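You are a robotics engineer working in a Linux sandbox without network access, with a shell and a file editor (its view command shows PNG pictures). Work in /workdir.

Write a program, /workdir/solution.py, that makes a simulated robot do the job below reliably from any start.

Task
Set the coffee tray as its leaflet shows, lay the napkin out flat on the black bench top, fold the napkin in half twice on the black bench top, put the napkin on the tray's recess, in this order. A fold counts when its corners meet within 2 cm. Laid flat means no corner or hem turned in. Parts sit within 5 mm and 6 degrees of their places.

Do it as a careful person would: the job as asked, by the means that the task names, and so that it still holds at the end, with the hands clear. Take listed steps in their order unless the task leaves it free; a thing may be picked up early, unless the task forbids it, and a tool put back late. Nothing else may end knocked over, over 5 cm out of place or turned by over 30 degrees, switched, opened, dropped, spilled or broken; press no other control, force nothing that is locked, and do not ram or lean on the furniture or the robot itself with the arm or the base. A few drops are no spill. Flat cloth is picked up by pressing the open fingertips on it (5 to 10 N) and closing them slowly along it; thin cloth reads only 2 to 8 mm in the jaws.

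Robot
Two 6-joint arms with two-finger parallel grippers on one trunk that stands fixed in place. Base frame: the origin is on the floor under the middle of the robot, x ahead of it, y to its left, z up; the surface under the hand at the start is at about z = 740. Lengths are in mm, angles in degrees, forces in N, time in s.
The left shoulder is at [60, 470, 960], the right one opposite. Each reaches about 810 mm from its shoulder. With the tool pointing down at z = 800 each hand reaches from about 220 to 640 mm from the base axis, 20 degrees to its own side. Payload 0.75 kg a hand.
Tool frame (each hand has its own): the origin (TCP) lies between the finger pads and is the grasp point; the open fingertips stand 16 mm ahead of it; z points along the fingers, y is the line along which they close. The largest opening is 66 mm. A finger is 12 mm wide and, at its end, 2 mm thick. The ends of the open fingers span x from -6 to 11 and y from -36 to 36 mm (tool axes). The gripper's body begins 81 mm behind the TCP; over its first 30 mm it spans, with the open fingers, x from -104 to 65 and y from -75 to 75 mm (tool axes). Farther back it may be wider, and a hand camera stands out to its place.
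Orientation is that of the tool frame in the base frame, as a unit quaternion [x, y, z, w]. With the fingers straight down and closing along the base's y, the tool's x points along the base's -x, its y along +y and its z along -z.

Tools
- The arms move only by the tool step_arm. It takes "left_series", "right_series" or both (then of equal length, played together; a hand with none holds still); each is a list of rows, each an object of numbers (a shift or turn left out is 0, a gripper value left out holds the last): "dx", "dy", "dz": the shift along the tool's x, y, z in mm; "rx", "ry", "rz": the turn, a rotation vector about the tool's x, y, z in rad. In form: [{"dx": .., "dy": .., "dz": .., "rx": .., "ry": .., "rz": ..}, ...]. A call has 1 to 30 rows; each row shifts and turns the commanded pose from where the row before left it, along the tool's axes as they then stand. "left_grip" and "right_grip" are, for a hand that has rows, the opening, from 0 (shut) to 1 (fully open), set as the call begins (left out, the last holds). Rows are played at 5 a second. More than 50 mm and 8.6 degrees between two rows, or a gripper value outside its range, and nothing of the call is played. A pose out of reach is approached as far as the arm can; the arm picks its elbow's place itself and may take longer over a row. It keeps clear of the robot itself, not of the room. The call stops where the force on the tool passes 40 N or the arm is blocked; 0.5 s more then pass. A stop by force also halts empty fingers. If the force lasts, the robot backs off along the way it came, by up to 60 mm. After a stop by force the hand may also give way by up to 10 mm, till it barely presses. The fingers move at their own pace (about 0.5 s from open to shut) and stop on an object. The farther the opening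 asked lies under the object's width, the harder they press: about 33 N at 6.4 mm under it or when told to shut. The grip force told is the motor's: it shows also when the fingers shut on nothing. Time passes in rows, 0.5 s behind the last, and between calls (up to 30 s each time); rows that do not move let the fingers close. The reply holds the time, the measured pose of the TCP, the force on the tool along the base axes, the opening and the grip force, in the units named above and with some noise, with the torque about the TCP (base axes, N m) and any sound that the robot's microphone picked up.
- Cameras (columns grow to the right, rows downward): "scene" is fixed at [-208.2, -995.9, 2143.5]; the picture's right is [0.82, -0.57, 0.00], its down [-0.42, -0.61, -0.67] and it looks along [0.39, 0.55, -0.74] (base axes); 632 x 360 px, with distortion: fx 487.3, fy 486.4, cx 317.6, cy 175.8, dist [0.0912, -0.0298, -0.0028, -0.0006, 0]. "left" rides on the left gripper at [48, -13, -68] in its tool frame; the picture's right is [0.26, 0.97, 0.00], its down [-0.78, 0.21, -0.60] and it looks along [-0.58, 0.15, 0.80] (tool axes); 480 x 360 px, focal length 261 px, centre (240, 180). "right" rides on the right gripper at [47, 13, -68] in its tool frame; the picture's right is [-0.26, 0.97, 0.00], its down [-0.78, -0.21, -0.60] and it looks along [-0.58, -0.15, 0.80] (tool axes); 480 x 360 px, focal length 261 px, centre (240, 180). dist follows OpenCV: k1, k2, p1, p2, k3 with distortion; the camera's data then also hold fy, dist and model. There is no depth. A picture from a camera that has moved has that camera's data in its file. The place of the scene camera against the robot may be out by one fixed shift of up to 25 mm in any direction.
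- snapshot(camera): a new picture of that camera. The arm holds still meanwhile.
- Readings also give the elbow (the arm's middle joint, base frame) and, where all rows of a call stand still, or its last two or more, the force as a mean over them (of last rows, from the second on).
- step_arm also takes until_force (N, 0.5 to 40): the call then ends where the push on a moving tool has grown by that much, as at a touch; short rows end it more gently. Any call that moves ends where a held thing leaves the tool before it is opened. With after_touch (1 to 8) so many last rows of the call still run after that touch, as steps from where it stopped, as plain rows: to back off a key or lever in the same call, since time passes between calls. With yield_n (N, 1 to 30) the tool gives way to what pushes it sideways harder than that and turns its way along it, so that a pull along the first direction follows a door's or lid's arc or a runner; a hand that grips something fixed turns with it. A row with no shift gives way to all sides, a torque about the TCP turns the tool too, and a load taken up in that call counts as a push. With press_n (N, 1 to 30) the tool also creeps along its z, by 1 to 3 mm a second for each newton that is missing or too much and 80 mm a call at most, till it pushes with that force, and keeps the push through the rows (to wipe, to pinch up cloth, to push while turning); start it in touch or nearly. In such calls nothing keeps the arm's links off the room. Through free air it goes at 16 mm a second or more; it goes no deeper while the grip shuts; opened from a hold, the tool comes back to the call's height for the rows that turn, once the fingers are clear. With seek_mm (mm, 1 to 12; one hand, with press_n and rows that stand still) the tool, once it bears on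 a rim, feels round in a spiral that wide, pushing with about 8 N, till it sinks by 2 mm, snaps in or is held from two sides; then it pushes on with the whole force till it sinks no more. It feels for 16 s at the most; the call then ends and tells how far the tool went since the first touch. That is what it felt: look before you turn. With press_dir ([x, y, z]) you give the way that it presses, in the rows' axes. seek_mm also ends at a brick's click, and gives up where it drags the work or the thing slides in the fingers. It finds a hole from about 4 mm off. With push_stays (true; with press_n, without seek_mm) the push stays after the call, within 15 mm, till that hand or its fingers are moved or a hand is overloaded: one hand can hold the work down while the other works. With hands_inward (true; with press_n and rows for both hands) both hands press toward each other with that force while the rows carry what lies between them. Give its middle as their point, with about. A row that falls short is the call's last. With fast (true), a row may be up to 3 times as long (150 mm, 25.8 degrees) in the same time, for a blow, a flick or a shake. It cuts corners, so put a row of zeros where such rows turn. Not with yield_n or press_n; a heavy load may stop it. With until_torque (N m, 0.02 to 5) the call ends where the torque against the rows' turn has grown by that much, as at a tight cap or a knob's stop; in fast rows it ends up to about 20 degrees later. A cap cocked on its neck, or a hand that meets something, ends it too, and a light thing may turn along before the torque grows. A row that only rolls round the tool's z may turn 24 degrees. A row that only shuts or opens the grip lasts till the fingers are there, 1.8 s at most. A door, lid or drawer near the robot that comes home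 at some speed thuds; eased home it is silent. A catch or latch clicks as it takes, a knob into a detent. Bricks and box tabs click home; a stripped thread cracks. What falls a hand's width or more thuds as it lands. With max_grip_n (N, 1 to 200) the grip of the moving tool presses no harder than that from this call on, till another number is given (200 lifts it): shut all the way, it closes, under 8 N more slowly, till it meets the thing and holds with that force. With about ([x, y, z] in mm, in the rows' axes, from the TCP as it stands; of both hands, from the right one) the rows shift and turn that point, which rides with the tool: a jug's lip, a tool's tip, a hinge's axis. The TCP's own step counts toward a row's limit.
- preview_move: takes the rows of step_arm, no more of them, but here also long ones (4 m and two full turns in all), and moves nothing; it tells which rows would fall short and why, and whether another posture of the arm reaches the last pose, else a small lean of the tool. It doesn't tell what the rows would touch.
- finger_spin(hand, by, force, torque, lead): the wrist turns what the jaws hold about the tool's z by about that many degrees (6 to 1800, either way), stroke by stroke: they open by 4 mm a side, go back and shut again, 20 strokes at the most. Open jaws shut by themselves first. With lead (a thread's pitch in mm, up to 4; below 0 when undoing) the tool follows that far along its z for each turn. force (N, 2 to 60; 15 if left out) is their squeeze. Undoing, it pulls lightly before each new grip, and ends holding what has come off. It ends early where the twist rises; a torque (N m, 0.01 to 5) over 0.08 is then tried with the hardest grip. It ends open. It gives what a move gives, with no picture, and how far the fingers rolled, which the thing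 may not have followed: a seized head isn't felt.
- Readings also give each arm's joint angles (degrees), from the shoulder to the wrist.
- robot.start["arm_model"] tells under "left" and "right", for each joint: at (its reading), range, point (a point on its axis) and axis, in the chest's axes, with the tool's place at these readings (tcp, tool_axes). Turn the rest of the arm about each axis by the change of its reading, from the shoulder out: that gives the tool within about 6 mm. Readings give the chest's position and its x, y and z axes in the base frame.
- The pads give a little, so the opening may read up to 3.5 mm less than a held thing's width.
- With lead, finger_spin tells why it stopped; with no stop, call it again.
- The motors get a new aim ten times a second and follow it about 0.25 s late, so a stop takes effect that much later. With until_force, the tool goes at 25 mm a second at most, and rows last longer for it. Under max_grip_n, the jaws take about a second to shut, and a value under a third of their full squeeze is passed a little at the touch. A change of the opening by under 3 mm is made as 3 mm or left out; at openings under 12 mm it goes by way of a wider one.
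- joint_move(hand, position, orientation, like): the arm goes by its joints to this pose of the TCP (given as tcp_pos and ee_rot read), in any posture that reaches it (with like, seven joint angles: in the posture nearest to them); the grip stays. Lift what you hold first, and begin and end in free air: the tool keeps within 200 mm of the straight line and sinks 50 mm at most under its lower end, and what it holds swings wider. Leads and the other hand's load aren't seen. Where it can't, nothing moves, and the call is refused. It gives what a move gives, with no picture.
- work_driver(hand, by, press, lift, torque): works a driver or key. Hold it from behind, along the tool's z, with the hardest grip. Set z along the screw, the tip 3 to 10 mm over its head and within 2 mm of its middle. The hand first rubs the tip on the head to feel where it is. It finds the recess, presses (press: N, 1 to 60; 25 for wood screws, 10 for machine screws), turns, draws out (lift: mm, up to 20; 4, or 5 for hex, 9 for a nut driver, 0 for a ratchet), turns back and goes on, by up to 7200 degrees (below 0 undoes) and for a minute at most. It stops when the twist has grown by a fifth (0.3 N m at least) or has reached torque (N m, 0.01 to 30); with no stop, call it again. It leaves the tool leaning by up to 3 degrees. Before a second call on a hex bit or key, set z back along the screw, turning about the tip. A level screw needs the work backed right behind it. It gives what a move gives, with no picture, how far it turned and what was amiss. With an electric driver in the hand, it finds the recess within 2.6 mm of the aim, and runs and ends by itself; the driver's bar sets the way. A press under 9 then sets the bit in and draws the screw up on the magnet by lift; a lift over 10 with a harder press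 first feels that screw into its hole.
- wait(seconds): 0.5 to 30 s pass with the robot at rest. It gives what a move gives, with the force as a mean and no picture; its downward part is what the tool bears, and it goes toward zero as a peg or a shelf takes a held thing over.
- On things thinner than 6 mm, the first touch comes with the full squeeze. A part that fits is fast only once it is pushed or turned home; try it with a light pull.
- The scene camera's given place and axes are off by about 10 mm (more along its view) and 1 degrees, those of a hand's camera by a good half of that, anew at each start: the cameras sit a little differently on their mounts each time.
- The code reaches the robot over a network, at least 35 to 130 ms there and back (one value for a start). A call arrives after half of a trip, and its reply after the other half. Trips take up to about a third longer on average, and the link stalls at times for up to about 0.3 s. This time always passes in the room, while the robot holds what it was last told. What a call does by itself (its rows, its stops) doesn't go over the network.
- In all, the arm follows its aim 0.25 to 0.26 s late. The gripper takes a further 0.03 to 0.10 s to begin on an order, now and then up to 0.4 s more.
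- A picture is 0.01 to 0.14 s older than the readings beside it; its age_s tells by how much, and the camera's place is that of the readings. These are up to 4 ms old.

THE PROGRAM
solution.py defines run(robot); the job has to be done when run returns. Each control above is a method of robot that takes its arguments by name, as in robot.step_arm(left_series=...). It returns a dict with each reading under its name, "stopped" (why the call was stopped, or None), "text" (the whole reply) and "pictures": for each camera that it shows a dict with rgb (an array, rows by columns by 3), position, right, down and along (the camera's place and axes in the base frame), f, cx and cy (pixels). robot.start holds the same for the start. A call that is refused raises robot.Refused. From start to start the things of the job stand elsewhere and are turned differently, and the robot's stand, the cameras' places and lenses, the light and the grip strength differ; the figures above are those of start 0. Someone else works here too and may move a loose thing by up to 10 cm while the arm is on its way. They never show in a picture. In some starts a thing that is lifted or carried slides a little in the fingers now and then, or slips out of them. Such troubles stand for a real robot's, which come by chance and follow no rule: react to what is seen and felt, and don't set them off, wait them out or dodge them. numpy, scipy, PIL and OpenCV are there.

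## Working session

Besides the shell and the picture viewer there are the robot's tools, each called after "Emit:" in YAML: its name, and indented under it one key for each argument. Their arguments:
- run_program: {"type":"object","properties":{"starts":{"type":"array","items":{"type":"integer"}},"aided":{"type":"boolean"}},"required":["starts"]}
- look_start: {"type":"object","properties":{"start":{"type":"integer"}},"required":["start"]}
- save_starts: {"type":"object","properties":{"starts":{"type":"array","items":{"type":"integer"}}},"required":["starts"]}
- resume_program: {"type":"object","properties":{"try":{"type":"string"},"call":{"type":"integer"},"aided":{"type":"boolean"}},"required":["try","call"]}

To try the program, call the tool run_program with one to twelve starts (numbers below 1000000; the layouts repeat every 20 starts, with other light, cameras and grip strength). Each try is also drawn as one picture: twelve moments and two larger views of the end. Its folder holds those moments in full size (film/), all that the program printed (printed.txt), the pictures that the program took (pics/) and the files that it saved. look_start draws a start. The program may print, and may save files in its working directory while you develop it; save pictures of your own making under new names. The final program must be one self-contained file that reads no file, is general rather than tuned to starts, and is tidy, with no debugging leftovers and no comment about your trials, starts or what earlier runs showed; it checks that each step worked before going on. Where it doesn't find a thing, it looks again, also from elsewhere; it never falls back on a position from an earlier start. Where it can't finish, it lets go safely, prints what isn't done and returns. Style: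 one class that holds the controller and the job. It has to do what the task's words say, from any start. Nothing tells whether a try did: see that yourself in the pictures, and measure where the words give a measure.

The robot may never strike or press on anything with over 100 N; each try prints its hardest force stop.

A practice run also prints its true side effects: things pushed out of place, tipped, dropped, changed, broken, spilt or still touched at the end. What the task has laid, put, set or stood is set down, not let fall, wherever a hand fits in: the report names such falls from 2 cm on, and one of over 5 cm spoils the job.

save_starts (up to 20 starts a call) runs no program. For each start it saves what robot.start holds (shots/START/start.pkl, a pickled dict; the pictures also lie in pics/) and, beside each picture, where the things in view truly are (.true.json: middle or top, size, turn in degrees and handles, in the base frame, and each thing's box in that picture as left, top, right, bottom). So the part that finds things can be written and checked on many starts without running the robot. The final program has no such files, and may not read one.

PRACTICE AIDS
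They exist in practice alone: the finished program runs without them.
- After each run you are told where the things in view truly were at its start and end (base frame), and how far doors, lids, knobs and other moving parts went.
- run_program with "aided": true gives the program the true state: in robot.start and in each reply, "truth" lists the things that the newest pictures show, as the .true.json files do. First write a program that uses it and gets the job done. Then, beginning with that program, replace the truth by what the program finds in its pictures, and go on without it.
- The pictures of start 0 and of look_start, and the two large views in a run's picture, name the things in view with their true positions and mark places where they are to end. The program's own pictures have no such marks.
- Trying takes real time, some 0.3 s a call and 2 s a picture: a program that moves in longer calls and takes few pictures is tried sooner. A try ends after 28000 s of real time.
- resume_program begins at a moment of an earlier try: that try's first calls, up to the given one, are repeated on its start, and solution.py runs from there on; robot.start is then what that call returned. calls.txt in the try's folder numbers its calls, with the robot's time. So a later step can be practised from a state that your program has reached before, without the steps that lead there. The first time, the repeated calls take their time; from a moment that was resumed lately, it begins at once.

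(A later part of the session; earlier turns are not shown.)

```bash
cd /workdir; cat src/65_spread.py | sed -n 1,300p
```

```text
    # ---------------------------------------------------------------- taking hold of the napkin

    @staticmethod
    def corner_flaw(corner):
        """How unlike a true, flat corner of the napkin a corner of its outline is."""
        return min(abs(corner.angle - 89) + 3 * corner.blunt + 0.4 * max(0, 90 - min(corner.runs)), 70)

    @staticmethod
    def hold_point(corner, deeper=0.0):
        """Where both fingers land on the cloth at a corner."""
        return corner.tip + (np.clip(28 / np.tan(np.radians(corner.angle / 2)), 28, 36) + deeper) * corner.inward

    def within_reach(self, hand, corner, askew=90.0):
        pose = self.pinch_pose(hand, self.hold_point(corner), bearing(corner.inward))
        return pose is not None and abs(wrap(pose[0] - bearing(corner.inward), 180)) <= askew

    def corner_near(self, outline, spot):
        return min(self.napkin_corners(outline), key=lambda c: length(c.tip - spot) + self.corner_flaw(c), default=None)

    def take_corner(self, hand, place, wider=0):
        """Looks at a place from near by, and pinches the napkin at the corner that lies there."""
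        for attempt in range(3):
            outline = self.outline_near(hand, place, 270 + 30 * attempt)
            corners = [c for c in self.napkin_corners(outline) if length(c.tip - place) < 45] if outline else []
            corners = [c for c in corners if self.within_reach(hand, c)]
            if corners:
                corner = min(corners, key=lambda c: length(c.tip - place) + 0.3 * self.corner_flaw(c))
                place = corner.tip
                self.log("corner", hand, (corner.tip - self.on_bench(0, 0))[:2].round(), round(corner.angle), corner.runs, round(self.corner_flaw(corner))) #DEV
                if self.pinch(hand, self.hold_point(corner, wider), bearing(corner.inward), 36 + wider, 8 + attempt):
                    return True
                self.let_go(hand)
                wider += 4
        return False

    def home(self):
        """The place on the bench (u, v) where the right hand best holds the napkin's near right corner."""
        v = np.clip(95 - self.on_bench(0, 0)[1], 30, 85)
        return min(45, v - 4), v

    def lift_napkin(self, outline):
        """Hangs the napkin up high from the left hand: by the corner chosen before, by its cleanest one, or else by its middle.

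        The hold lies a little off the diagonal, which will make the upper half the larger when it is laid down across.
        """
        chosen = outline.middle if self.next_corner is None else self.frame_of(outline).tips[self.next_corner]
        corners = sorted(self.napkin_corners(outline), key=lambda c: (length(c.tip - chosen) > 22, self.corner_flaw(c)))
        holds = [(self.on_floor(self.hold_point(c) + min(14, c.runs[1] / 4) * c.sides[1]), bearing(c.inward)) for c in corners]
        holds = [hold for hold in holds if self.supported(hold[0]) and self.pinch_pose("left", *hold)][:2]
        holds += [(self.on_floor(outline.middle + 0.6 * share * (outline.points[outline.points[:, 1].argmax()] - outline.middle)), -45.0)
                  for share in (0, 1)]
        self.next_corner = None
        top = self.on_bench(100, np.clip(155 - self.on_bench(0, 0)[1], 45, 150), 680)
        for point, inward in holds:
            self.log("kite", (point - self.on_bench(0, 0))[:2].round()); self.tell("from", point) #DEV
            if self.pinch("left", point, inward, 36, 8):
                self.carry({"left": [(point + 70 * UP, inward), (at_height(0.5 * (point + top), BENCH_Z + 400), inward),
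                                     (top, -100.0)]}, step=32, rest=3)
                if self.holds_cloth("left"):
                    return True
            self.let_go("left")
        return False

    def lowest_corner(self):
        """Where the napkin's lowest corner hangs under the left hand, as the right hand sees it from two sides; or None."""
        top, slabs, offsets = self.tip("left"), [], []
        for aside in (22, -22):
            axes = tool_axes(bearing(top - self.shoulder("right")) + aside, 48)
            self.swing_to("right", self.aim("right", top - 300 * UP, 310, axes), axes, gap=OPENING, rest=3)
            view = self.snap("right")
            across = np.cross(UP, unit(at_height(top - view.eye, 0)))
            grid = top - np.arange(80.0, 460.0)[:, None, None] * UP + np.arange(-150.0, 150.0)[:, None] * across
            red, green, blue = np.moveaxis(self.from_above(view, view.rgb * view.free[..., None], grid) + 8, -1, 0)
            cloth = ndimage.binary_opening((np.log(red / green) > 0.2) & (np.log(red / blue) > 0.3), iterations=1)
            labels = ndimage.label(cloth)[0]
            sizes = np.bincount(labels[:60].ravel(), minlength=2)[1:]
            rows, columns = np.nonzero(labels == 1 + sizes.argmax())
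            self.draw_air(view, grid, rows, columns) #DEV
            if sizes.max() < 400:
                return None
            low = rows > rows.max() - 22
            ray = unit(grid[rows.max() - 16, int(columns[low].mean())] - view.eye)
            slabs.append(np.eye(3) - np.outer(ray, ray))
            offsets.append(slabs[-1] @ view.eye)
        point = np.linalg.solve(sum(slabs), sum(offsets))
        self.log("lowest", (point - top).round(), round(length(slabs[0] @ point - offsets[0]), 1)); self.tell("low", point) #DEV
        return point if length((point - top)[:2]) < 120 and length(slabs[0] @ point - offsets[0]) < 12 else None

    def level_hold(self, point):
        """A nearly level orientation in which the right hand reaches a point in the air, and its heading; or None."""
        outward = bearing(point - self.shoulder("right"))
        for tilt, aside in itertools.product((90, 82, 74), (32, 24, 16, 0)):
            axes = tool_axes(outward + aside, tilt)
            if all(self.reaches("right", point + off, axes, 4) for off in (0, -55 * UP, -55 * UP - 50 * axes[:, 2])):
                return axes, outward + aside
        return None

    def catch_corner(self):
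        """Takes the hanging napkin's lowest corner with the right hand, whose open jaws rise round it."""
        for aside in (40, -80, 40, 0):
            if not self.holds_cloth("left") or self.tip("left")[2] < BENCH_Z + 520:
                break
            point, top = self.lowest_corner(), self.tip("left")
            inward = self.heading["left"] - self.twist["left"]
            hold = point is not None and self.level_hold(point)
            if hold:
                (axes, self.heading["right"]), self.twist["right"] = hold, 0.0
                at = point - 5 * axes[:, 2]
                self.swing_to("right", at - 55 * UP - 50 * axes[:, 2], axes)
                self.line_to("right", at - 45 * UP, axes)
                self.line_to("right", at, axes, step=14, rest=2)
                self.settle("right", at, axes, within=(4.0, 3.0, 5.0), tries=1)
                self.set_gap("right", 0)
                self.log("caught", self.gap["right"], (self.pose("right")[0] - at).round(1), round(length(self.tip("left") - at)), self.joints("right").round()); self.tell("caught", at) #DEV
                self.caught = self.holds_cloth("right")
                if self.caught:
                    return True
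                self.line_to("right", at - 55 * UP - 50 * axes[:, 2], axes, gap=OPENING)
            if point is not None and not hold:
                top, aside = top + 25 * unit(at_height(self.shoulder("right") - top, 0)) - max(point[2] - BENCH_Z - 330, 0) * UP, 0
            self.carry({"left": [(top, inward + aside)]}, rest=3)
        return False

    def take_outermost(self, way):
        """Takes with the left hand the corner that stands out farthest along a bearing; gives what `stretch` then gives."""
        for _ in range(2):
            self.put_down(["left"])
            outline, anchor = self.survey_napkin(), at_height(self.tip("right"), BENCH_Z)
            corners = [c for c in self.napkin_corners(outline) if length(c.tip - anchor) > 165 and self.within_reach("left", c)]
            corners.sort(key=lambda c: 0.7 * self.corner_flaw(c) - c.tip @ direction(way) + max(length(c.tip - anchor) - 295, 0))
            self.draw("holds", outline, corners, marks=[c.tip for c in corners[:1]]) #DEV
            if not (corners and self.take_corner("left", corners[0].tip)):
                break
            span = self.stretch(1)
            if span or not self.holds_cloth("right") or self.tip("right")[2] > BENCH_Z + 140:
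                return span
        return None

    # ---------------------------------------------------------------- laying the napkin flat

    def hoist(self, spacing, stroke, inward):
        """Lifts the napkin with both hands, and leads the right hand through a stroke with the left one beside it.

        A row of the stroke holds u, v, the height and the bearing of the left hand.  `inward` gives, for the right and
        the left hand, the angle from that bearing at which the cloth leaves it.
        """
        left, right = self.tip("left"), self.tip("right")
        line = stroke[0][3] + wrap(bearing(left - right) - stroke[0][3]) * (length((left - right)[:2]) > 130)
        first = np.r_[(right - self.on_bench(0, 0))[:2], stroke[0][2], line]
        ways = {"right": [], "left": []}
        for u, v, z, line in [*np.linspace(first, stroke[0], 2 + int(abs(line - stroke[0][3]) / 25)), *stroke[1:]]:
            position, axes = self.leaning("right", self.on_bench(u, v, z), line + inward[0] + self.twist["right"])
            ways["right"].append((position + axes @ TIP, line + inward[0]))
            ways["left"].append((position + axes @ TIP + spacing * direction(line), line + inward[1]))
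        self.carry(ways, rest=1)
        return all(map(self.holds_cloth, SIDE))

    def farthest(self, way):
        """How far from its home the right hand can carry the hanging napkin along a bearing."""
        for run in range(330, 0, -10):
            tip = self.on_bench(*self.home(), 300) + run * direction(way)
            if length(tip - self.shoulder("right")) < 792:
                return run

    def stretch(self, side):
        """Hangs the napkin between the hands and draws them apart until it is taut; gives their distance then, or None."""
        (u, v), line = self.home(), 64.0
        spans, pulls = [length(self.tip("left") - self.tip("right")) - 22], []
        self.hoist(spans[0], [(u + 30, v + 10, 330, line)], (-30.0 * side, -150.0 * side))
        while all(map(self.holds_cloth, SIDE)):
            self.slide("left", 12 * direction(line), step=6, rest=1)
            pulls.append(-direction(line) @ self.reply["left_ft_force"])
            spans.append(length(self.tip("left") - self.tip("right")))
            self.log("pull", round(spans[-1]), round(pulls[-1], 1), round(direction(line) @ self.reply["right_ft_force"], 1), *self.gap.values()) #DEV
            if spans[-1] > 336 or len(pulls) > 1 and (spans[-1] - spans[-2] < 7 or pulls[-1] > np.median(pulls[:-1]) + 2):
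                self.tell("taut", self.tip("right")) #DEV
                return spans[-1] - 4
        return None

    def lay_down(self, side, span):
        """Lays the napkin down toward the robot (side 1) or the tray (side -1); gives the bearing of the line between the hands.

        The right hand holds the near right corner, and the left one a place `span` from it.
        """
        (u, v), splay = self.home(), np.interp(span, (280, 350), (45.0, 17.0))
        drop = np.interp(span, (120, 256, 340), (350, 295, 230))
        if side > 0:
            v = np.clip(330 - span * direction(45 + splay)[1], 25, v)
            first, last = np.array([[u + min(self.farthest(0), drop + 15), v, 45 + splay], [u, v, 45 + splay]])
            low = max(drop - first[0] + u, 6.0)
            ending = [(0.1, 12), (0, 6)] if low < 40 else [(0, low), (0, 25)]
        else:
            far = min(v + self.farthest(90), 290)
            near = np.clip(far - drop - 15, -50, v)
            line = max(np.interp(span, (310, 350), (25.0, 35.0)), np.degrees(np.arcsin(np.clip((80 - near) / span, 0, 1))))
            first, last = np.array([[u - 10, far, line + np.clip(0.3 * (drop + 15 - far + near), 0, 25)], [60, near, line]])
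            ending = [(0.12, 55), (0, 50)]
        self.log("LAY", "toward" if side > 0 else "sideways", round(span), *self.gap.values()) #DEV
        stroke = [(0.8, drop + 30), (1, drop + 8), (1, drop), (1, drop - 5), (0.83, drop - 55), *ending]
        self.hoist(span, [np.insert(last + share * (first - last), 2, z) for share, z in stroke], (-side * splay, side * (splay - 180)))
        if ending[-1][1] > 15:
            onward = 20 * direction(last[2] + 90 * side)
            self.carry({"left": [(at_height(self.tip("left"), BENCH_Z + 8) + onward, self.heading["left"] - self.twist["left"])]})
        self.tell("laid", self.on_bench(0, 0)) #DEV
        return last[2]

    def open_out(self):
        """From the hold on one corner, lays the napkin down folded across, takes a neighbouring corner and lays it out."""
        span = self.stretch(-1)
        for again in (False, True):
            if span and (span > 315 or not again):
                span = self.take_outermost(self.lay_down(-1, span) + np.interp(span, (280, 350), (125, 90)))
        if span:
            self.lay_down(1, span)

    def faults(self, outline):
        """How cut off and how pointed each corner is, from the near right one anticlockwise, and how short or hollow the hem after it.

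        A value above 1 tells that the napkin is not flat there.
        """
        tips, corners = self.frame_of(outline).tips, []
        hems = length(np.roll(tips, -1, 0) - tips)
        local = outline.points[:, None] - tips
        along = unit(np.roll(tips, -1, 0) - tips)
        inside, share = np.cross(along, local)[..., 2], np.sum(along * local, -1) / hems
        sags = np.where((inside < 70) & (share > 0.25) & (share < 0.75), inside, 0).max(0)
        for tip in tips:
            corner = self.corner_near(outline, tip)
            found = corner and length(corner.tip - tip) < 15
            corners.append((max((corner.angle - 89) / 18, corner.blunt / 9), max(89 - corner.angle, 0) / 18) if found else (2.5, 0))
        self.log("faults %.2f" % outline.share, *np.round(corners, 1).T, hems.round(), sags.round(), length(tips[:2] - tips[2:]).round()) #DEV
        return np.array([*np.transpose(corners), np.maximum((NAPKIN - hems) / 19, sags / 10)])

    def comb_corner(self, outline, k):
        """Turns a corner out over the bench's left edge and draws it back, so that the edge unrolls what is tucked under it.

        The cloth lags behind the fingers, so they turn a little farther than it is to go.
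        """
        frame = self.frame_of(outline)
        twist = wrap(self.bench[2] + 90 - bearing(frame.outward[k]))
        twist, square = 1.12 * twist, 1.27 * twist - 70 * np.sign(twist)
        legs = ((205, 222, 0), (205, 222, twist), (205, 275, twist), (205, 275, twist), (205, 218, twist), (205, 218, square), (180, 190, square))
        self.log("COMB", k, round(twist)); self.tell("tucked", self.on_bench(0, 0)) #DEV
        return self.steer("left", frame.middle + UP, [(self.on_bench(u, v), angle) for u, v, angle in legs], 60)

    def draw_corner(self, frame, k, stroke):
        """Draws a corner outward or, where the napkin has more room for that, another one; tells which."""
        ends = self.bench_place(frame.tips + stroke * (0.5 + 0.35 * np.eye(4))[..., None] * frame.outward[:, None])
        cramped = (np.maximum([-6, 4] - ends, 0) + np.maximum(ends - [410, EDGE - 10], 0)).sum((1, 2))
        for j in np.argsort(cramped + np.roll([0, 30, 3, 30], k)):
            if self.drag(frame.tips[j] - 16 * frame.outward[j], stroke * frame.outward[j], 30.0):
                break
        self.log("DRAG", k, j, cramped.round(), round(stroke)) #DEV
        return j

    def smooth_out(self, outline, bound):
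        """Works on the napkin's corners one by one; gives its outline, and whether its faults came under the bound."""
        worked, least, combed = np.zeros(4, int), np.inf, 0
        while True:
            cut, pointed, hems = faults = self.faults(outline)
            least = np.minimum(least, faults)
            edges = self.bench_place(outline.points).min(0)
            if least.max() < bound and faults.max() < 1.25 * bound and outline.share > 0.945 and edges[0] > -12 and edges[1] > -3:
                return outline, True
            frame = self.frame_of(outline)
            short = np.sqrt(2) * NAPKIN - length(frame.tips - np.roll(frame.tips, 2, 0))
            need = np.minimum(cut, 2.5) + 0.5 * (hems + np.roll(hems, 1)) + short / 18
            tucked = need + 0.1 * length(frame.corners - frame.tips)
            k = int(np.argmax(tucked))
            stuck = worked[k % 2::2].any() and worked.sum() > 1 + combed and (least[0, k] > bound or short[k] > 20)
            if stuck and combed < 2 and self.comb_corner(outline, k):
                worked, least, combed = 0 * worked, np.inf, combed + 1
            elif worked.sum() > 4 or outline.share < 0.65:
                self.next_corner = (k + 2) % 4
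                return outline, False
            else:
                k = int(np.argmax(need + 0.3 * (pointed + np.roll(pointed, 1) + np.roll(pointed, -1)) - 1.2 * worked))
                worked[self.draw_corner(frame, k, np.clip(0.8 * short[k] + 8, 26, 45))] += 1
            outline = self.survey_napkin()

    def lateness(self):
        return self.reply["time_s"] / TIME_LIMIT

    def lay_flat(self):
        """Works the napkin until it lies flat, and gives its outline."""
        while self.lateness() < 1:
            self.put_down()
            outline = self.survey_napkin()
            self.mark("c%d" % self.robot.n) #DEV
            if outline.share > 0.73:
                outline, flat = self.smooth_out(outline, np.interp(self.lateness(), (0.3, 0.6, 0.9), (0.9, 1.1, 1.7)))
                if flat:
                    return outline
            if self.lift_napkin(outline) and self.catch_corner():
                self.open_out()
        raise self.Trouble("the napkin could not be laid flat")
```

```bash
cd /workdir; cat src/50_napkin.py src/20_camera.py; sed -n 60,90p src/05_helpers.py; sed -n 1,40p src/10_arm.py
```

```text
    # ---------------------------------------------------------------- seeing the napkin

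    def on_bench(self, u, v, height=0.0):
        """A point over the bench, counted from the near right corner of its free part."""
        return self.on_tray([BENCH_FREE[0, 0] + u, BENCH_FREE[0, 1] + v, BENCH_Z + height], self.bench)

    def bench_place(self, points):
        return self.to_tray(points, self.bench)[..., :2] - BENCH_FREE[0]

    def on_floor(self, point):
        """The point of the bench, or of the tray's recess, that lies under another."""
        return at_height(point, RECESS_Z if np.all(np.abs(self.to_tray(point)[:2]) < TRAY_HALF) else BENCH_Z)

    def supported(self, point):
        """Whether both open fingers find the bench or the recess's floor under them at this point."""
        u, v = self.bench_place(point)
        rim = np.abs(self.to_tray(point)[:2] - [RECESS_U, 0.0]) - [95.0, 107.0]
        return u > 0 and v < EDGE - 16 and abs(rim.max() - 4) > 18

    def napkin_view(self, view):
        """Takes the other hand and all that stands on the tray out of a picture's mask."""
        view.free = self.tray_free(view)
        other = OTHER[view.camera]
        position, axes = self.pose(other)
        for piece in self.finger_pieces(self.gap[other]) + [box_corners(*box) for box in BODY_BOXES]:
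            self.blank(view, view.free, position + piece @ axes.T)
        return view

    def orange(self, view):
        """How much more orange than the bench each pixel of a picture is; against the tray's oak it takes more."""
        red, green, blue = np.moveaxis(view.rgb + 8, -1, 0)
        beside, outside = view.free.copy(), view.free.copy()
        self.blank(view, beside, self.on_tray(box_corners([*-TRAY_HALF, BENCH_Z], [*TRAY_HALF, RIM_Z])))
        self.blank(view, outside, np.array([self.on_bench(u, v) for u in (0, 415) for v in (0, EDGE - 5)]), 0)
        glare = (outside == 0) & (red > 258)
        tint = np.log((red + 2 * glare * (red - blue)) / blue)
        grey = np.clip(np.percentile(np.append(tint[beside > 0], 0.0), 15) + 0.05, -0.2, 0.15)
        return np.where(beside > 0, 0.55 * (tint - grey), np.log(red / green) - 0.4 * grey - 0.3).astype(np.float32)

    def napkin_outline(self, views, reach_over=90.0, floor=BENCH_Z):
        """The napkin's outline, running anticlockwise; which of it is in sight; its middle; the share of it that shows."""
        grid = self.on_tray(self.level_grid(BENCH_FREE[0] - [40, reach_over], BENCH_FREE[1] + [0, 80], floor + 2, 1.0), self.bench)
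        orange = np.full(grid.shape[:2], np.inf)
        self.mosaic = np.zeros(grid.shape) #DEV
        for view in views:
            seen, tint = self.from_above(view, view.free, grid) > 0.99, self.from_above(view, self.orange(view), grid)
            self.mosaic = np.where((seen & (tint < orange + 0.1))[..., None], self.from_above(view, view.rgb, grid), self.mosaic) #DEV
            orange = np.where(seen, np.minimum(orange, tint), orange)
        seen = np.isfinite(orange)
        cloth = ndimage.binary_opening(seen & (orange > 0.22), iterations=1)
        if floor > BENCH_Z + 5:
            cloth = ndimage.binary_closing(ndimage.binary_opening(cloth, iterations=2), np.ones((3, 3)), iterations=13)
        contours = cv2.findContours(cloth.astype(np.uint8), cv2.RETR_EXTERNAL, cv2.CHAIN_APPROX_NONE)[0]
        contour = max(contours, key=cv2.contourArea, default=None)
        self.picture = np.dstack([cloth, seen, np.clip(np.where(seen, orange, 0), 0, 1)]) * 255.0, grid #DEV
        if contour is None or cv2.contourArea(contour) < 300:
            return None
        columns, rows = contour[:, 0].T
        points = ndimage.gaussian_filter1d(grid[rows, columns], 1.5, axis=0, mode="wrap")
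        sighted = ndimage.binary_erosion(seen, iterations=3)[rows, columns]
        run = np.r_[0.0, np.cumsum(length(np.roll(points, -1, 0) - points))]
        even = np.arange(0, run[-1], 1.0)
        points = np.stack([np.interp(even, run[:-1], column) for column in points.T], 1)
        sighted = np.interp(even, run[:-1], sighted) > 0.99
        slices = np.cross(points, np.roll(points, -1, 0))[:, 2] / 2
        middle = at_height(slices @ (points + np.roll(points, -1, 0)) / (3 * slices.sum()), floor)
        order = slice(None, None, 1 if slices.sum() > 0 else -1)
        return Record(points=at_height_all(points[order], floor), sighted=sighted[order], middle=middle,
                      share=abs(slices.sum()) / NAPKIN ** 2)

    @staticmethod
    def napkin_corners(outline, reach=45):
        """The outline's corners, each with its tip, angle, inward direction and the straight runs beside it."""
        points, count = outline.points, len(outline.points)
        before, after = (unit(np.roll(points, k, 0) - points) for k in (20, -20))
        bend = np.degrees(np.arctan2(np.cross(after, before)[:, 2], np.sum(before * after, 1))) % 360
        corners = []
        for index in np.flatnonzero((bend == ndimage.minimum_filter1d(bend, 31, mode="wrap")) & (bend < 140)):
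            if not outline.sighted[(index + np.arange(-25, 26)) % count].all():
                continue
            sides, runs = [], []
            for way in (1, -1):
                side = points[(index + way * np.arange(5, min(300, count // 2))) % count]
                near = side[:reach - 5]
                along = np.linalg.svd(near - near.mean(0), full_matrices=False)[2][0]
                along *= np.sign(along @ (near[-1] - near[0]))
                astray = length(np.cross(side - near.mean(0), along)) > 4.0 + 0.07 * np.arange(len(side))
                sides.append((near.mean(0), along))
                runs.append(5 + int(astray.argmax() if astray.any() else len(side)))
            (a, along_a), (b, along_b) = sides
            angle = np.degrees(np.arccos(np.clip(along_a @ along_b, -1, 1)))
            meet = a + along_a * np.cross(b - a, along_b)[2] / max(np.cross(along_a, along_b)[2], 0.1)
            tip = meet if length(meet - points[index]) < 6 else points[index]
            corners.append(Record(tip=at_height(tip, BENCH_Z), angle=angle, inward=unit(along_a + along_b), runs=runs,
                                  sides=(along_a, along_b), blunt=length(meet - points[index]), index=index))
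        return corners

    @staticmethod
    def frame_of(outline):
        """The least rectangle around an outline.

        It has a middle, axes (away from the robot, and to the left), sizes along these, and corners from the near right
        one anticlockwise; `tips` are the outline's outermost points toward those corners.
        """
        axes = direction(wrap(cv2.minAreaRect(outline.points[:, :2].astype(np.float32))[2], 90) + np.array([0.0, 90.0]))
        local, signs = (outline.points - outline.middle) @ axes.T, np.array([[-1, -1], [1, -1], [1, 1], [-1, 1]])
        middle, size = outline.middle + 0.5 * (local.min(0) + local.max(0)) @ axes, np.ptp(local, axis=0)
        return Record(middle=middle, axes=axes, size=size, corners=middle + 0.5 * signs * size @ axes,
                      tips=outline.points[(local @ signs.T).argmax(0)], outward=unit(signs @ axes))

    def survey_napkin(self):
        """The napkin's outline, seen from high above by the left hand."""
        middle, ways = (self.on_bench(215, 190), (-50, 25)) if self.gap["right"] > 20 else (self.on_bench(270, 240), (-20, 40))
        ways = sorted(ways, key=lambda way: abs(wrap(way - self.heading.get("left", 0))))
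        for shift, reach_over in (([0, 0, 0], 90.0), ([-60, -90, 0], 240.0), ([30, 90, 0], 240.0)):
            views = [self.napkin_view(self.look_down("left", middle + shift, 470, way)) for way in ways]
            outline = self.napkin_outline(views, reach_over)
            if outline and outline.share > 0.7 and not outline.sighted.all():
                hidden = outline.points[~outline.sighted]
                views.append(self.napkin_view(self.look_down("left", 0.6 * hidden[len(hidden) // 2] + 0.4 * outline.middle, 430)))
                outline = self.napkin_outline(views, reach_over)
            self.draw("survey", outline, self.napkin_corners(outline) if outline else []); self.tell("survey %.2f" % (outline.share if outline else 0), self.on_bench(0, 0)) #DEV
            if outline and outline.share > 0.06:
                return outline
        raise self.Trouble("the napkin is not to be seen")

    def outline_near(self, hand, place, distance=270.0):
        """The part of the napkin's outline that a hand sees from near a place."""
        target = place - 20 * unit(at_height(place - self.shoulder(hand), 0))
        outline = self.napkin_outline([self.napkin_view(self.look_down(hand, target, distance))])
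        self.draw("near" + hand[0], outline, self.napkin_corners(outline) if outline else [], [place]); self.tell("near", self.on_bench(0, 0)) #DEV
        return outline

    def folded_outline(self, place, size, hand="left"):
        """The whole outline of the folded napkin, from two close pictures or, if it lies elsewhere, from more."""
        self.use(hand)
        for distance in 190 + 0.55 * size + np.array([0, 50, 100]):
            outward = bearing(place - self.shoulder(hand))
            ways = sorted((outward - 35, outward + 35), key=lambda way: abs(wrap(way - self.heading.get(hand, 0))))
            views = [self.napkin_view(self.look_down(hand, place, distance, way)) for way in ways]
            outline = self.napkin_outline(views, 240.0, place[2])
            self.draw("folded", outline); self.tell("folded", self.on_bench(0, 0)) #DEV
            if outline and outline.sighted.mean() > 0.93 and length(outline.middle - place) < 90:
                return outline
            place = outline.middle if outline else place
        self.use("left")
        return self.survey_napkin()
    # ---------------------------------------------------------------- pictures

    @staticmethod
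    def given_pose(picture):
        axes = np.stack([picture["right"], picture["down"], picture["along"]], 1)
        return np.array(picture["position"], float), Rotation.from_matrix(axes).as_matrix()

    def make_view(self, camera, picture):
        eye, axes = self.given_pose(picture)
        rgb = cv2.GaussianBlur(np.asarray(picture["rgb"], np.float32), (0, 0), 0.7)
        view = Record(camera=camera, rgb=rgb, eye=eye, axes=axes, dist=picture.get("dist"),
                      focal=np.array([picture["f"], picture.get("fy", picture["f"])]),
                      centre=np.array([picture["cx"], picture["cy"]]) - 0.5,
                      free=np.ones(rgb.shape[:2], np.float32))
        if camera in SIDE:
            tool = axes @ self.mount[camera][1].T
            view.q, view.gap = self.inverse(camera, eye - tool @ self.mount[camera][0], tool), self.gap[camera]
            self.place_view(view)
        return view

    def snap(self, camera):
        return self.make_view(camera, self.robot.snapshot(camera=camera)["pictures"][camera])

    def camera_pose(self, hand, q, errors):
        position, axes = self.true_pose(hand, q, errors)
        eye, eye_axes = self.camera_on_tool(hand, errors)
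        return position + axes @ eye, axes @ eye_axes

    def place_view(self, view):
        """Brings a hand camera's pose, and the mask of what its fingers leave free, up to the calibration."""
        view.tool = self.true_pose(view.camera, view.q)
        view.eye, view.axes = self.camera_pose(view.camera, view.q, self.estimate[ERRORS[view.camera]])
        view.free = np.ones(view.rgb.shape[:2], np.float32)
        for piece in self.finger_pieces(view.gap):
            self.blank(view, view.free, view.tool[0] + piece @ view.tool[1].T)

    @staticmethod
    def project(view, points, pose=None):
        """Pixels of points; those behind the camera land far outside the picture."""
        eye, axes = pose or (view.eye, view.axes)
        local = (points - eye) @ axes
        xy = local[..., :2] / np.maximum(local[..., 2:], 1e-3)
        if view.dist is not None:
            k1, k2, p1, p2, k3 = view.dist
            x, y = xy[..., 0], xy[..., 1]
            r2 = np.minimum(x * x + y * y, 1.0)
            radial = 1 + r2 * (k1 + r2 * (k2 + r2 * k3))
            xy = np.stack([x * radial + 2 * p1 * x * y + p2 * (r2 + 2 * x * x),
                           y * radial + 2 * p2 * x * y + p1 * (r2 + 2 * y * y)], -1)
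        return xy * view.focal + view.centre

    def blank(self, view, mask, points, grow=3):
        """Clears the convex outline of these points in a mask."""
        points = points[(points - view.eye) @ view.axes[:, 2] > 4]
        if len(points) > 2:
            hull = cv2.convexHull(np.clip(self.project(view, points), -5000, 5000).round().astype(np.int32))
            cv2.fillConvexPoly(mask, hull, 0)
            if grow:
                cv2.polylines(mask, [hull], True, 0, 2 * grow)

    def from_above(self, view, image, grid, outside=0.0):
        """An image resampled at a grid of points in the room."""
        return sample(image, self.project(view, grid), outside)

    @staticmethod
    def level_grid(low, high, z, pitch):
        """Points of a level rectangle; the first index runs along x, the second along y."""
        x, y = np.meshgrid(np.arange(low[0], high[0], pitch), np.arange(low[1], high[1], pitch), indexing="ij")
        return np.stack([x, y, np.full(x.shape, z)], -1)

    def across(self, view, points, tangents, outward, pose):
        """Pixels of points on an edge, and the edge's outward normals in the picture."""
        pixels = self.project(view, points, pose)
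        along = unit(self.project(view, points + 0.1 * tangents, pose) - pixels)
        normals = along[:, ::-1] * [-1, 1]
        side = np.sum((self.project(view, points + 0.1 * outward, pose) - pixels) * normals, 1)
        return pixels, normals * np.where(side < 0, -1, 1)[:, None]

    @staticmethod
    def profiles(image, free, pixels, normals, reach):
        """Slopes of an image per pixel along lines across an edge, the offsets, and where they are seen."""
        offsets = np.arange(-np.ceil(reach) - 1, np.ceil(reach) + 1.1, 0.5)
        lines = pixels[:, None] + offsets[:, None] * normals[:, None]
        return np.gradient(sample(image, lines), 0.5, axis=1), offsets, sample(free, lines) > 0.99

    @staticmethod
    def peaks(response, offsets, seen, least):
        """Offset of the strongest response on each line, and whether it is a clear one."""
        response = np.where(ndimage.minimum_filter1d(seen, 3, axis=1, mode="constant"), response, -np.inf)
        best = np.clip(response.argmax(1), 1, len(offsets) - 2)
        a, b, c = (np.maximum(response[np.arange(len(best)), best + k], -1e3) for k in (-1, 0, 1))
        found = (b > least) & (a > -1e3) & (c > -1e3) & seen[:, len(offsets) // 2]
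        return offsets[best] + 0.5 * np.clip(0.5 * (a - c) / np.minimum(a - 2 * b + c, -1e-6), -0.5, 0.5), found

    def aim(self, hand, target, distance, axes):
        """Tool position at which the hand's camera looks at a target from this distance."""
        eye, eye_axes = self.camera_on_tool(hand)
        return target - axes @ (eye + distance * eye_axes[:, 2])

    def look_down(self, hand, target, distance, heading=None, least_tilt=-24):
        """Takes a picture of a place from as steeply above it as the arm allows, with a heading near the given one."""
        outward = bearing(target - self.shoulder(hand))
        aside = 0.0 if heading is None else wrap(heading - outward)
        for share, tilt in itertools.product((1.0, 0.7, 0.4, 0.0), range(least_tilt, 45, 4)):
            axes = tool_axes(outward + share * aside, tilt)
            position = self.aim(hand, target, distance, axes)
            position[2] = max(position[2], BENCH_Z + 125)
            if self.reaches(hand, position, axes, 5) and min(self.clearance(position, axes, OPENING),
                                                             self.room_beside(hand, position, axes)) > 25:
                self.swing_to(hand, position, axes, gap=OPENING, rest=3)
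                self.heading[hand] = outward + share * aside
                return self.snap(hand)
        return self.look_down(hand, target + 0.1 * at_height([400.0, 0.0] - target[:2], 0), distance + 15, heading, least_tilt)
def sample(image, pixels, outside=0.0):
    """Bilinear samples of an image at an array of (column, row) positions."""
    flat = np.clip(pixels, -1e4, 1e4).reshape(-1, pixels.shape[-2], 2).astype(np.float32)
    values = cv2.remap(image, flat, None, cv2.INTER_LINEAR, borderValue=(outside,) * 4)
    return values.reshape(pixels.shape[:-1] + image.shape[2:])


class CoffeeTrayJob:
    """Controller of the two arms, and the job that it does."""

    class Trouble(Exception):
        """A step that cannot be finished."""

    def __init__(self, robot):
        self.robot = robot
        self.reading, self.gap, self.command, self.mount = {}, {}, {}, {}
        self.note(robot.start)
        for hand in SIDE:
            position, axes = self.command[hand] = self.reading[hand]
            eye, eye_axes = self.given_pose(robot.start["pictures"][hand])
            self.mount[hand] = axes.T @ (eye - position), axes.T @ eye_axes
        self.estimate = np.zeros(37)
        self.sightings = []
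        self.trace = [] #DEV
        self.covariance = np.eye(34) #DEV
        self.parts, self.heading, self.twist, self.skins = {}, {}, {}, {}
        self.done = []
        self.friction = {hand: np.zeros((2, 6)) for hand in SIDE}
        self.adrift = set()
        self.caught = False

    # ---------------------------------------------------------------- kinematics

    @staticmethod
    def shoulder(hand):
        return np.array([60.0, -470.0 * SIDE[hand], 960.0])

    def forward(self, hand, q):
        """Tool pose of the ideal arm."""
        side = SIDE[hand]
        axes = turn("z", side * q[0]) @ turn("y", q[1])
        position = self.shoulder(hand) + axes @ [ELBOW_OFFSET, 0.0, UPPER_ARM]
        axes = axes @ turn("y", q[2])
        position = position + FOREARM * axes[:, 2]
        axes = axes @ turn("z", side * q[3]) @ turn("y", q[4]) @ turn("z", side * q[5])
        return position + HAND * axes[:, 2], axes

    def inverse(self, hand, position, axes):
        """Joint angles of the ideal arm, elbow up; a pose out of reach gives the stretched arm."""
        side, upper = SIDE[hand], np.hypot(ELBOW_OFFSET, UPPER_ARM)
        wrist = position - HAND * axes[:, 2] - self.shoulder(hand)
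        bend = np.arccos(np.clip((wrist @ wrist - upper ** 2 - FOREARM ** 2) / (2 * upper * FOREARM), -1, 1))
        crook = np.arctan2(ELBOW_OFFSET, UPPER_ARM)
        lean = np.arctan2(np.hypot(*wrist[:2]), wrist[2])
        lean -= np.arctan2(FOREARM * np.sin(bend), upper + FOREARM * np.cos(bend))
        swing = np.arctan2(wrist[1], wrist[0])
        m = (turn("z", np.degrees(swing)) @ turn("y", np.degrees(lean + bend))).T @ axes
        return np.degrees([side * swing, lean - crook, bend + crook, side * np.arctan2(m[1, 2], m[0, 2]),
                           np.arccos(np.clip(m[2, 2], -1, 1)), side * np.arctan2(m[2, 1], -m[2, 0])])

    def true_pose(self, hand, q, errors=None):
        """Where the tool really is when the joints read q."""
        errors = self.estimate[ERRORS[hand]] if errors is None else errors
        position, axes = self.forward(hand, q + errors[:6])
        lean, base = spin([errors[9], errors[10], 0.0]), self.shoulder(hand)
        return base + errors[6:9] + lean @ (position - base), lean @ axes

    def joints_for(self, hand, position, axes):
        """The joint readings at which the tool really has this pose."""
        errors = self.estimate[ERRORS[hand]]
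        lean, base = spin([errors[9], errors[10], 0.0]), self.shoulder(hand)
```

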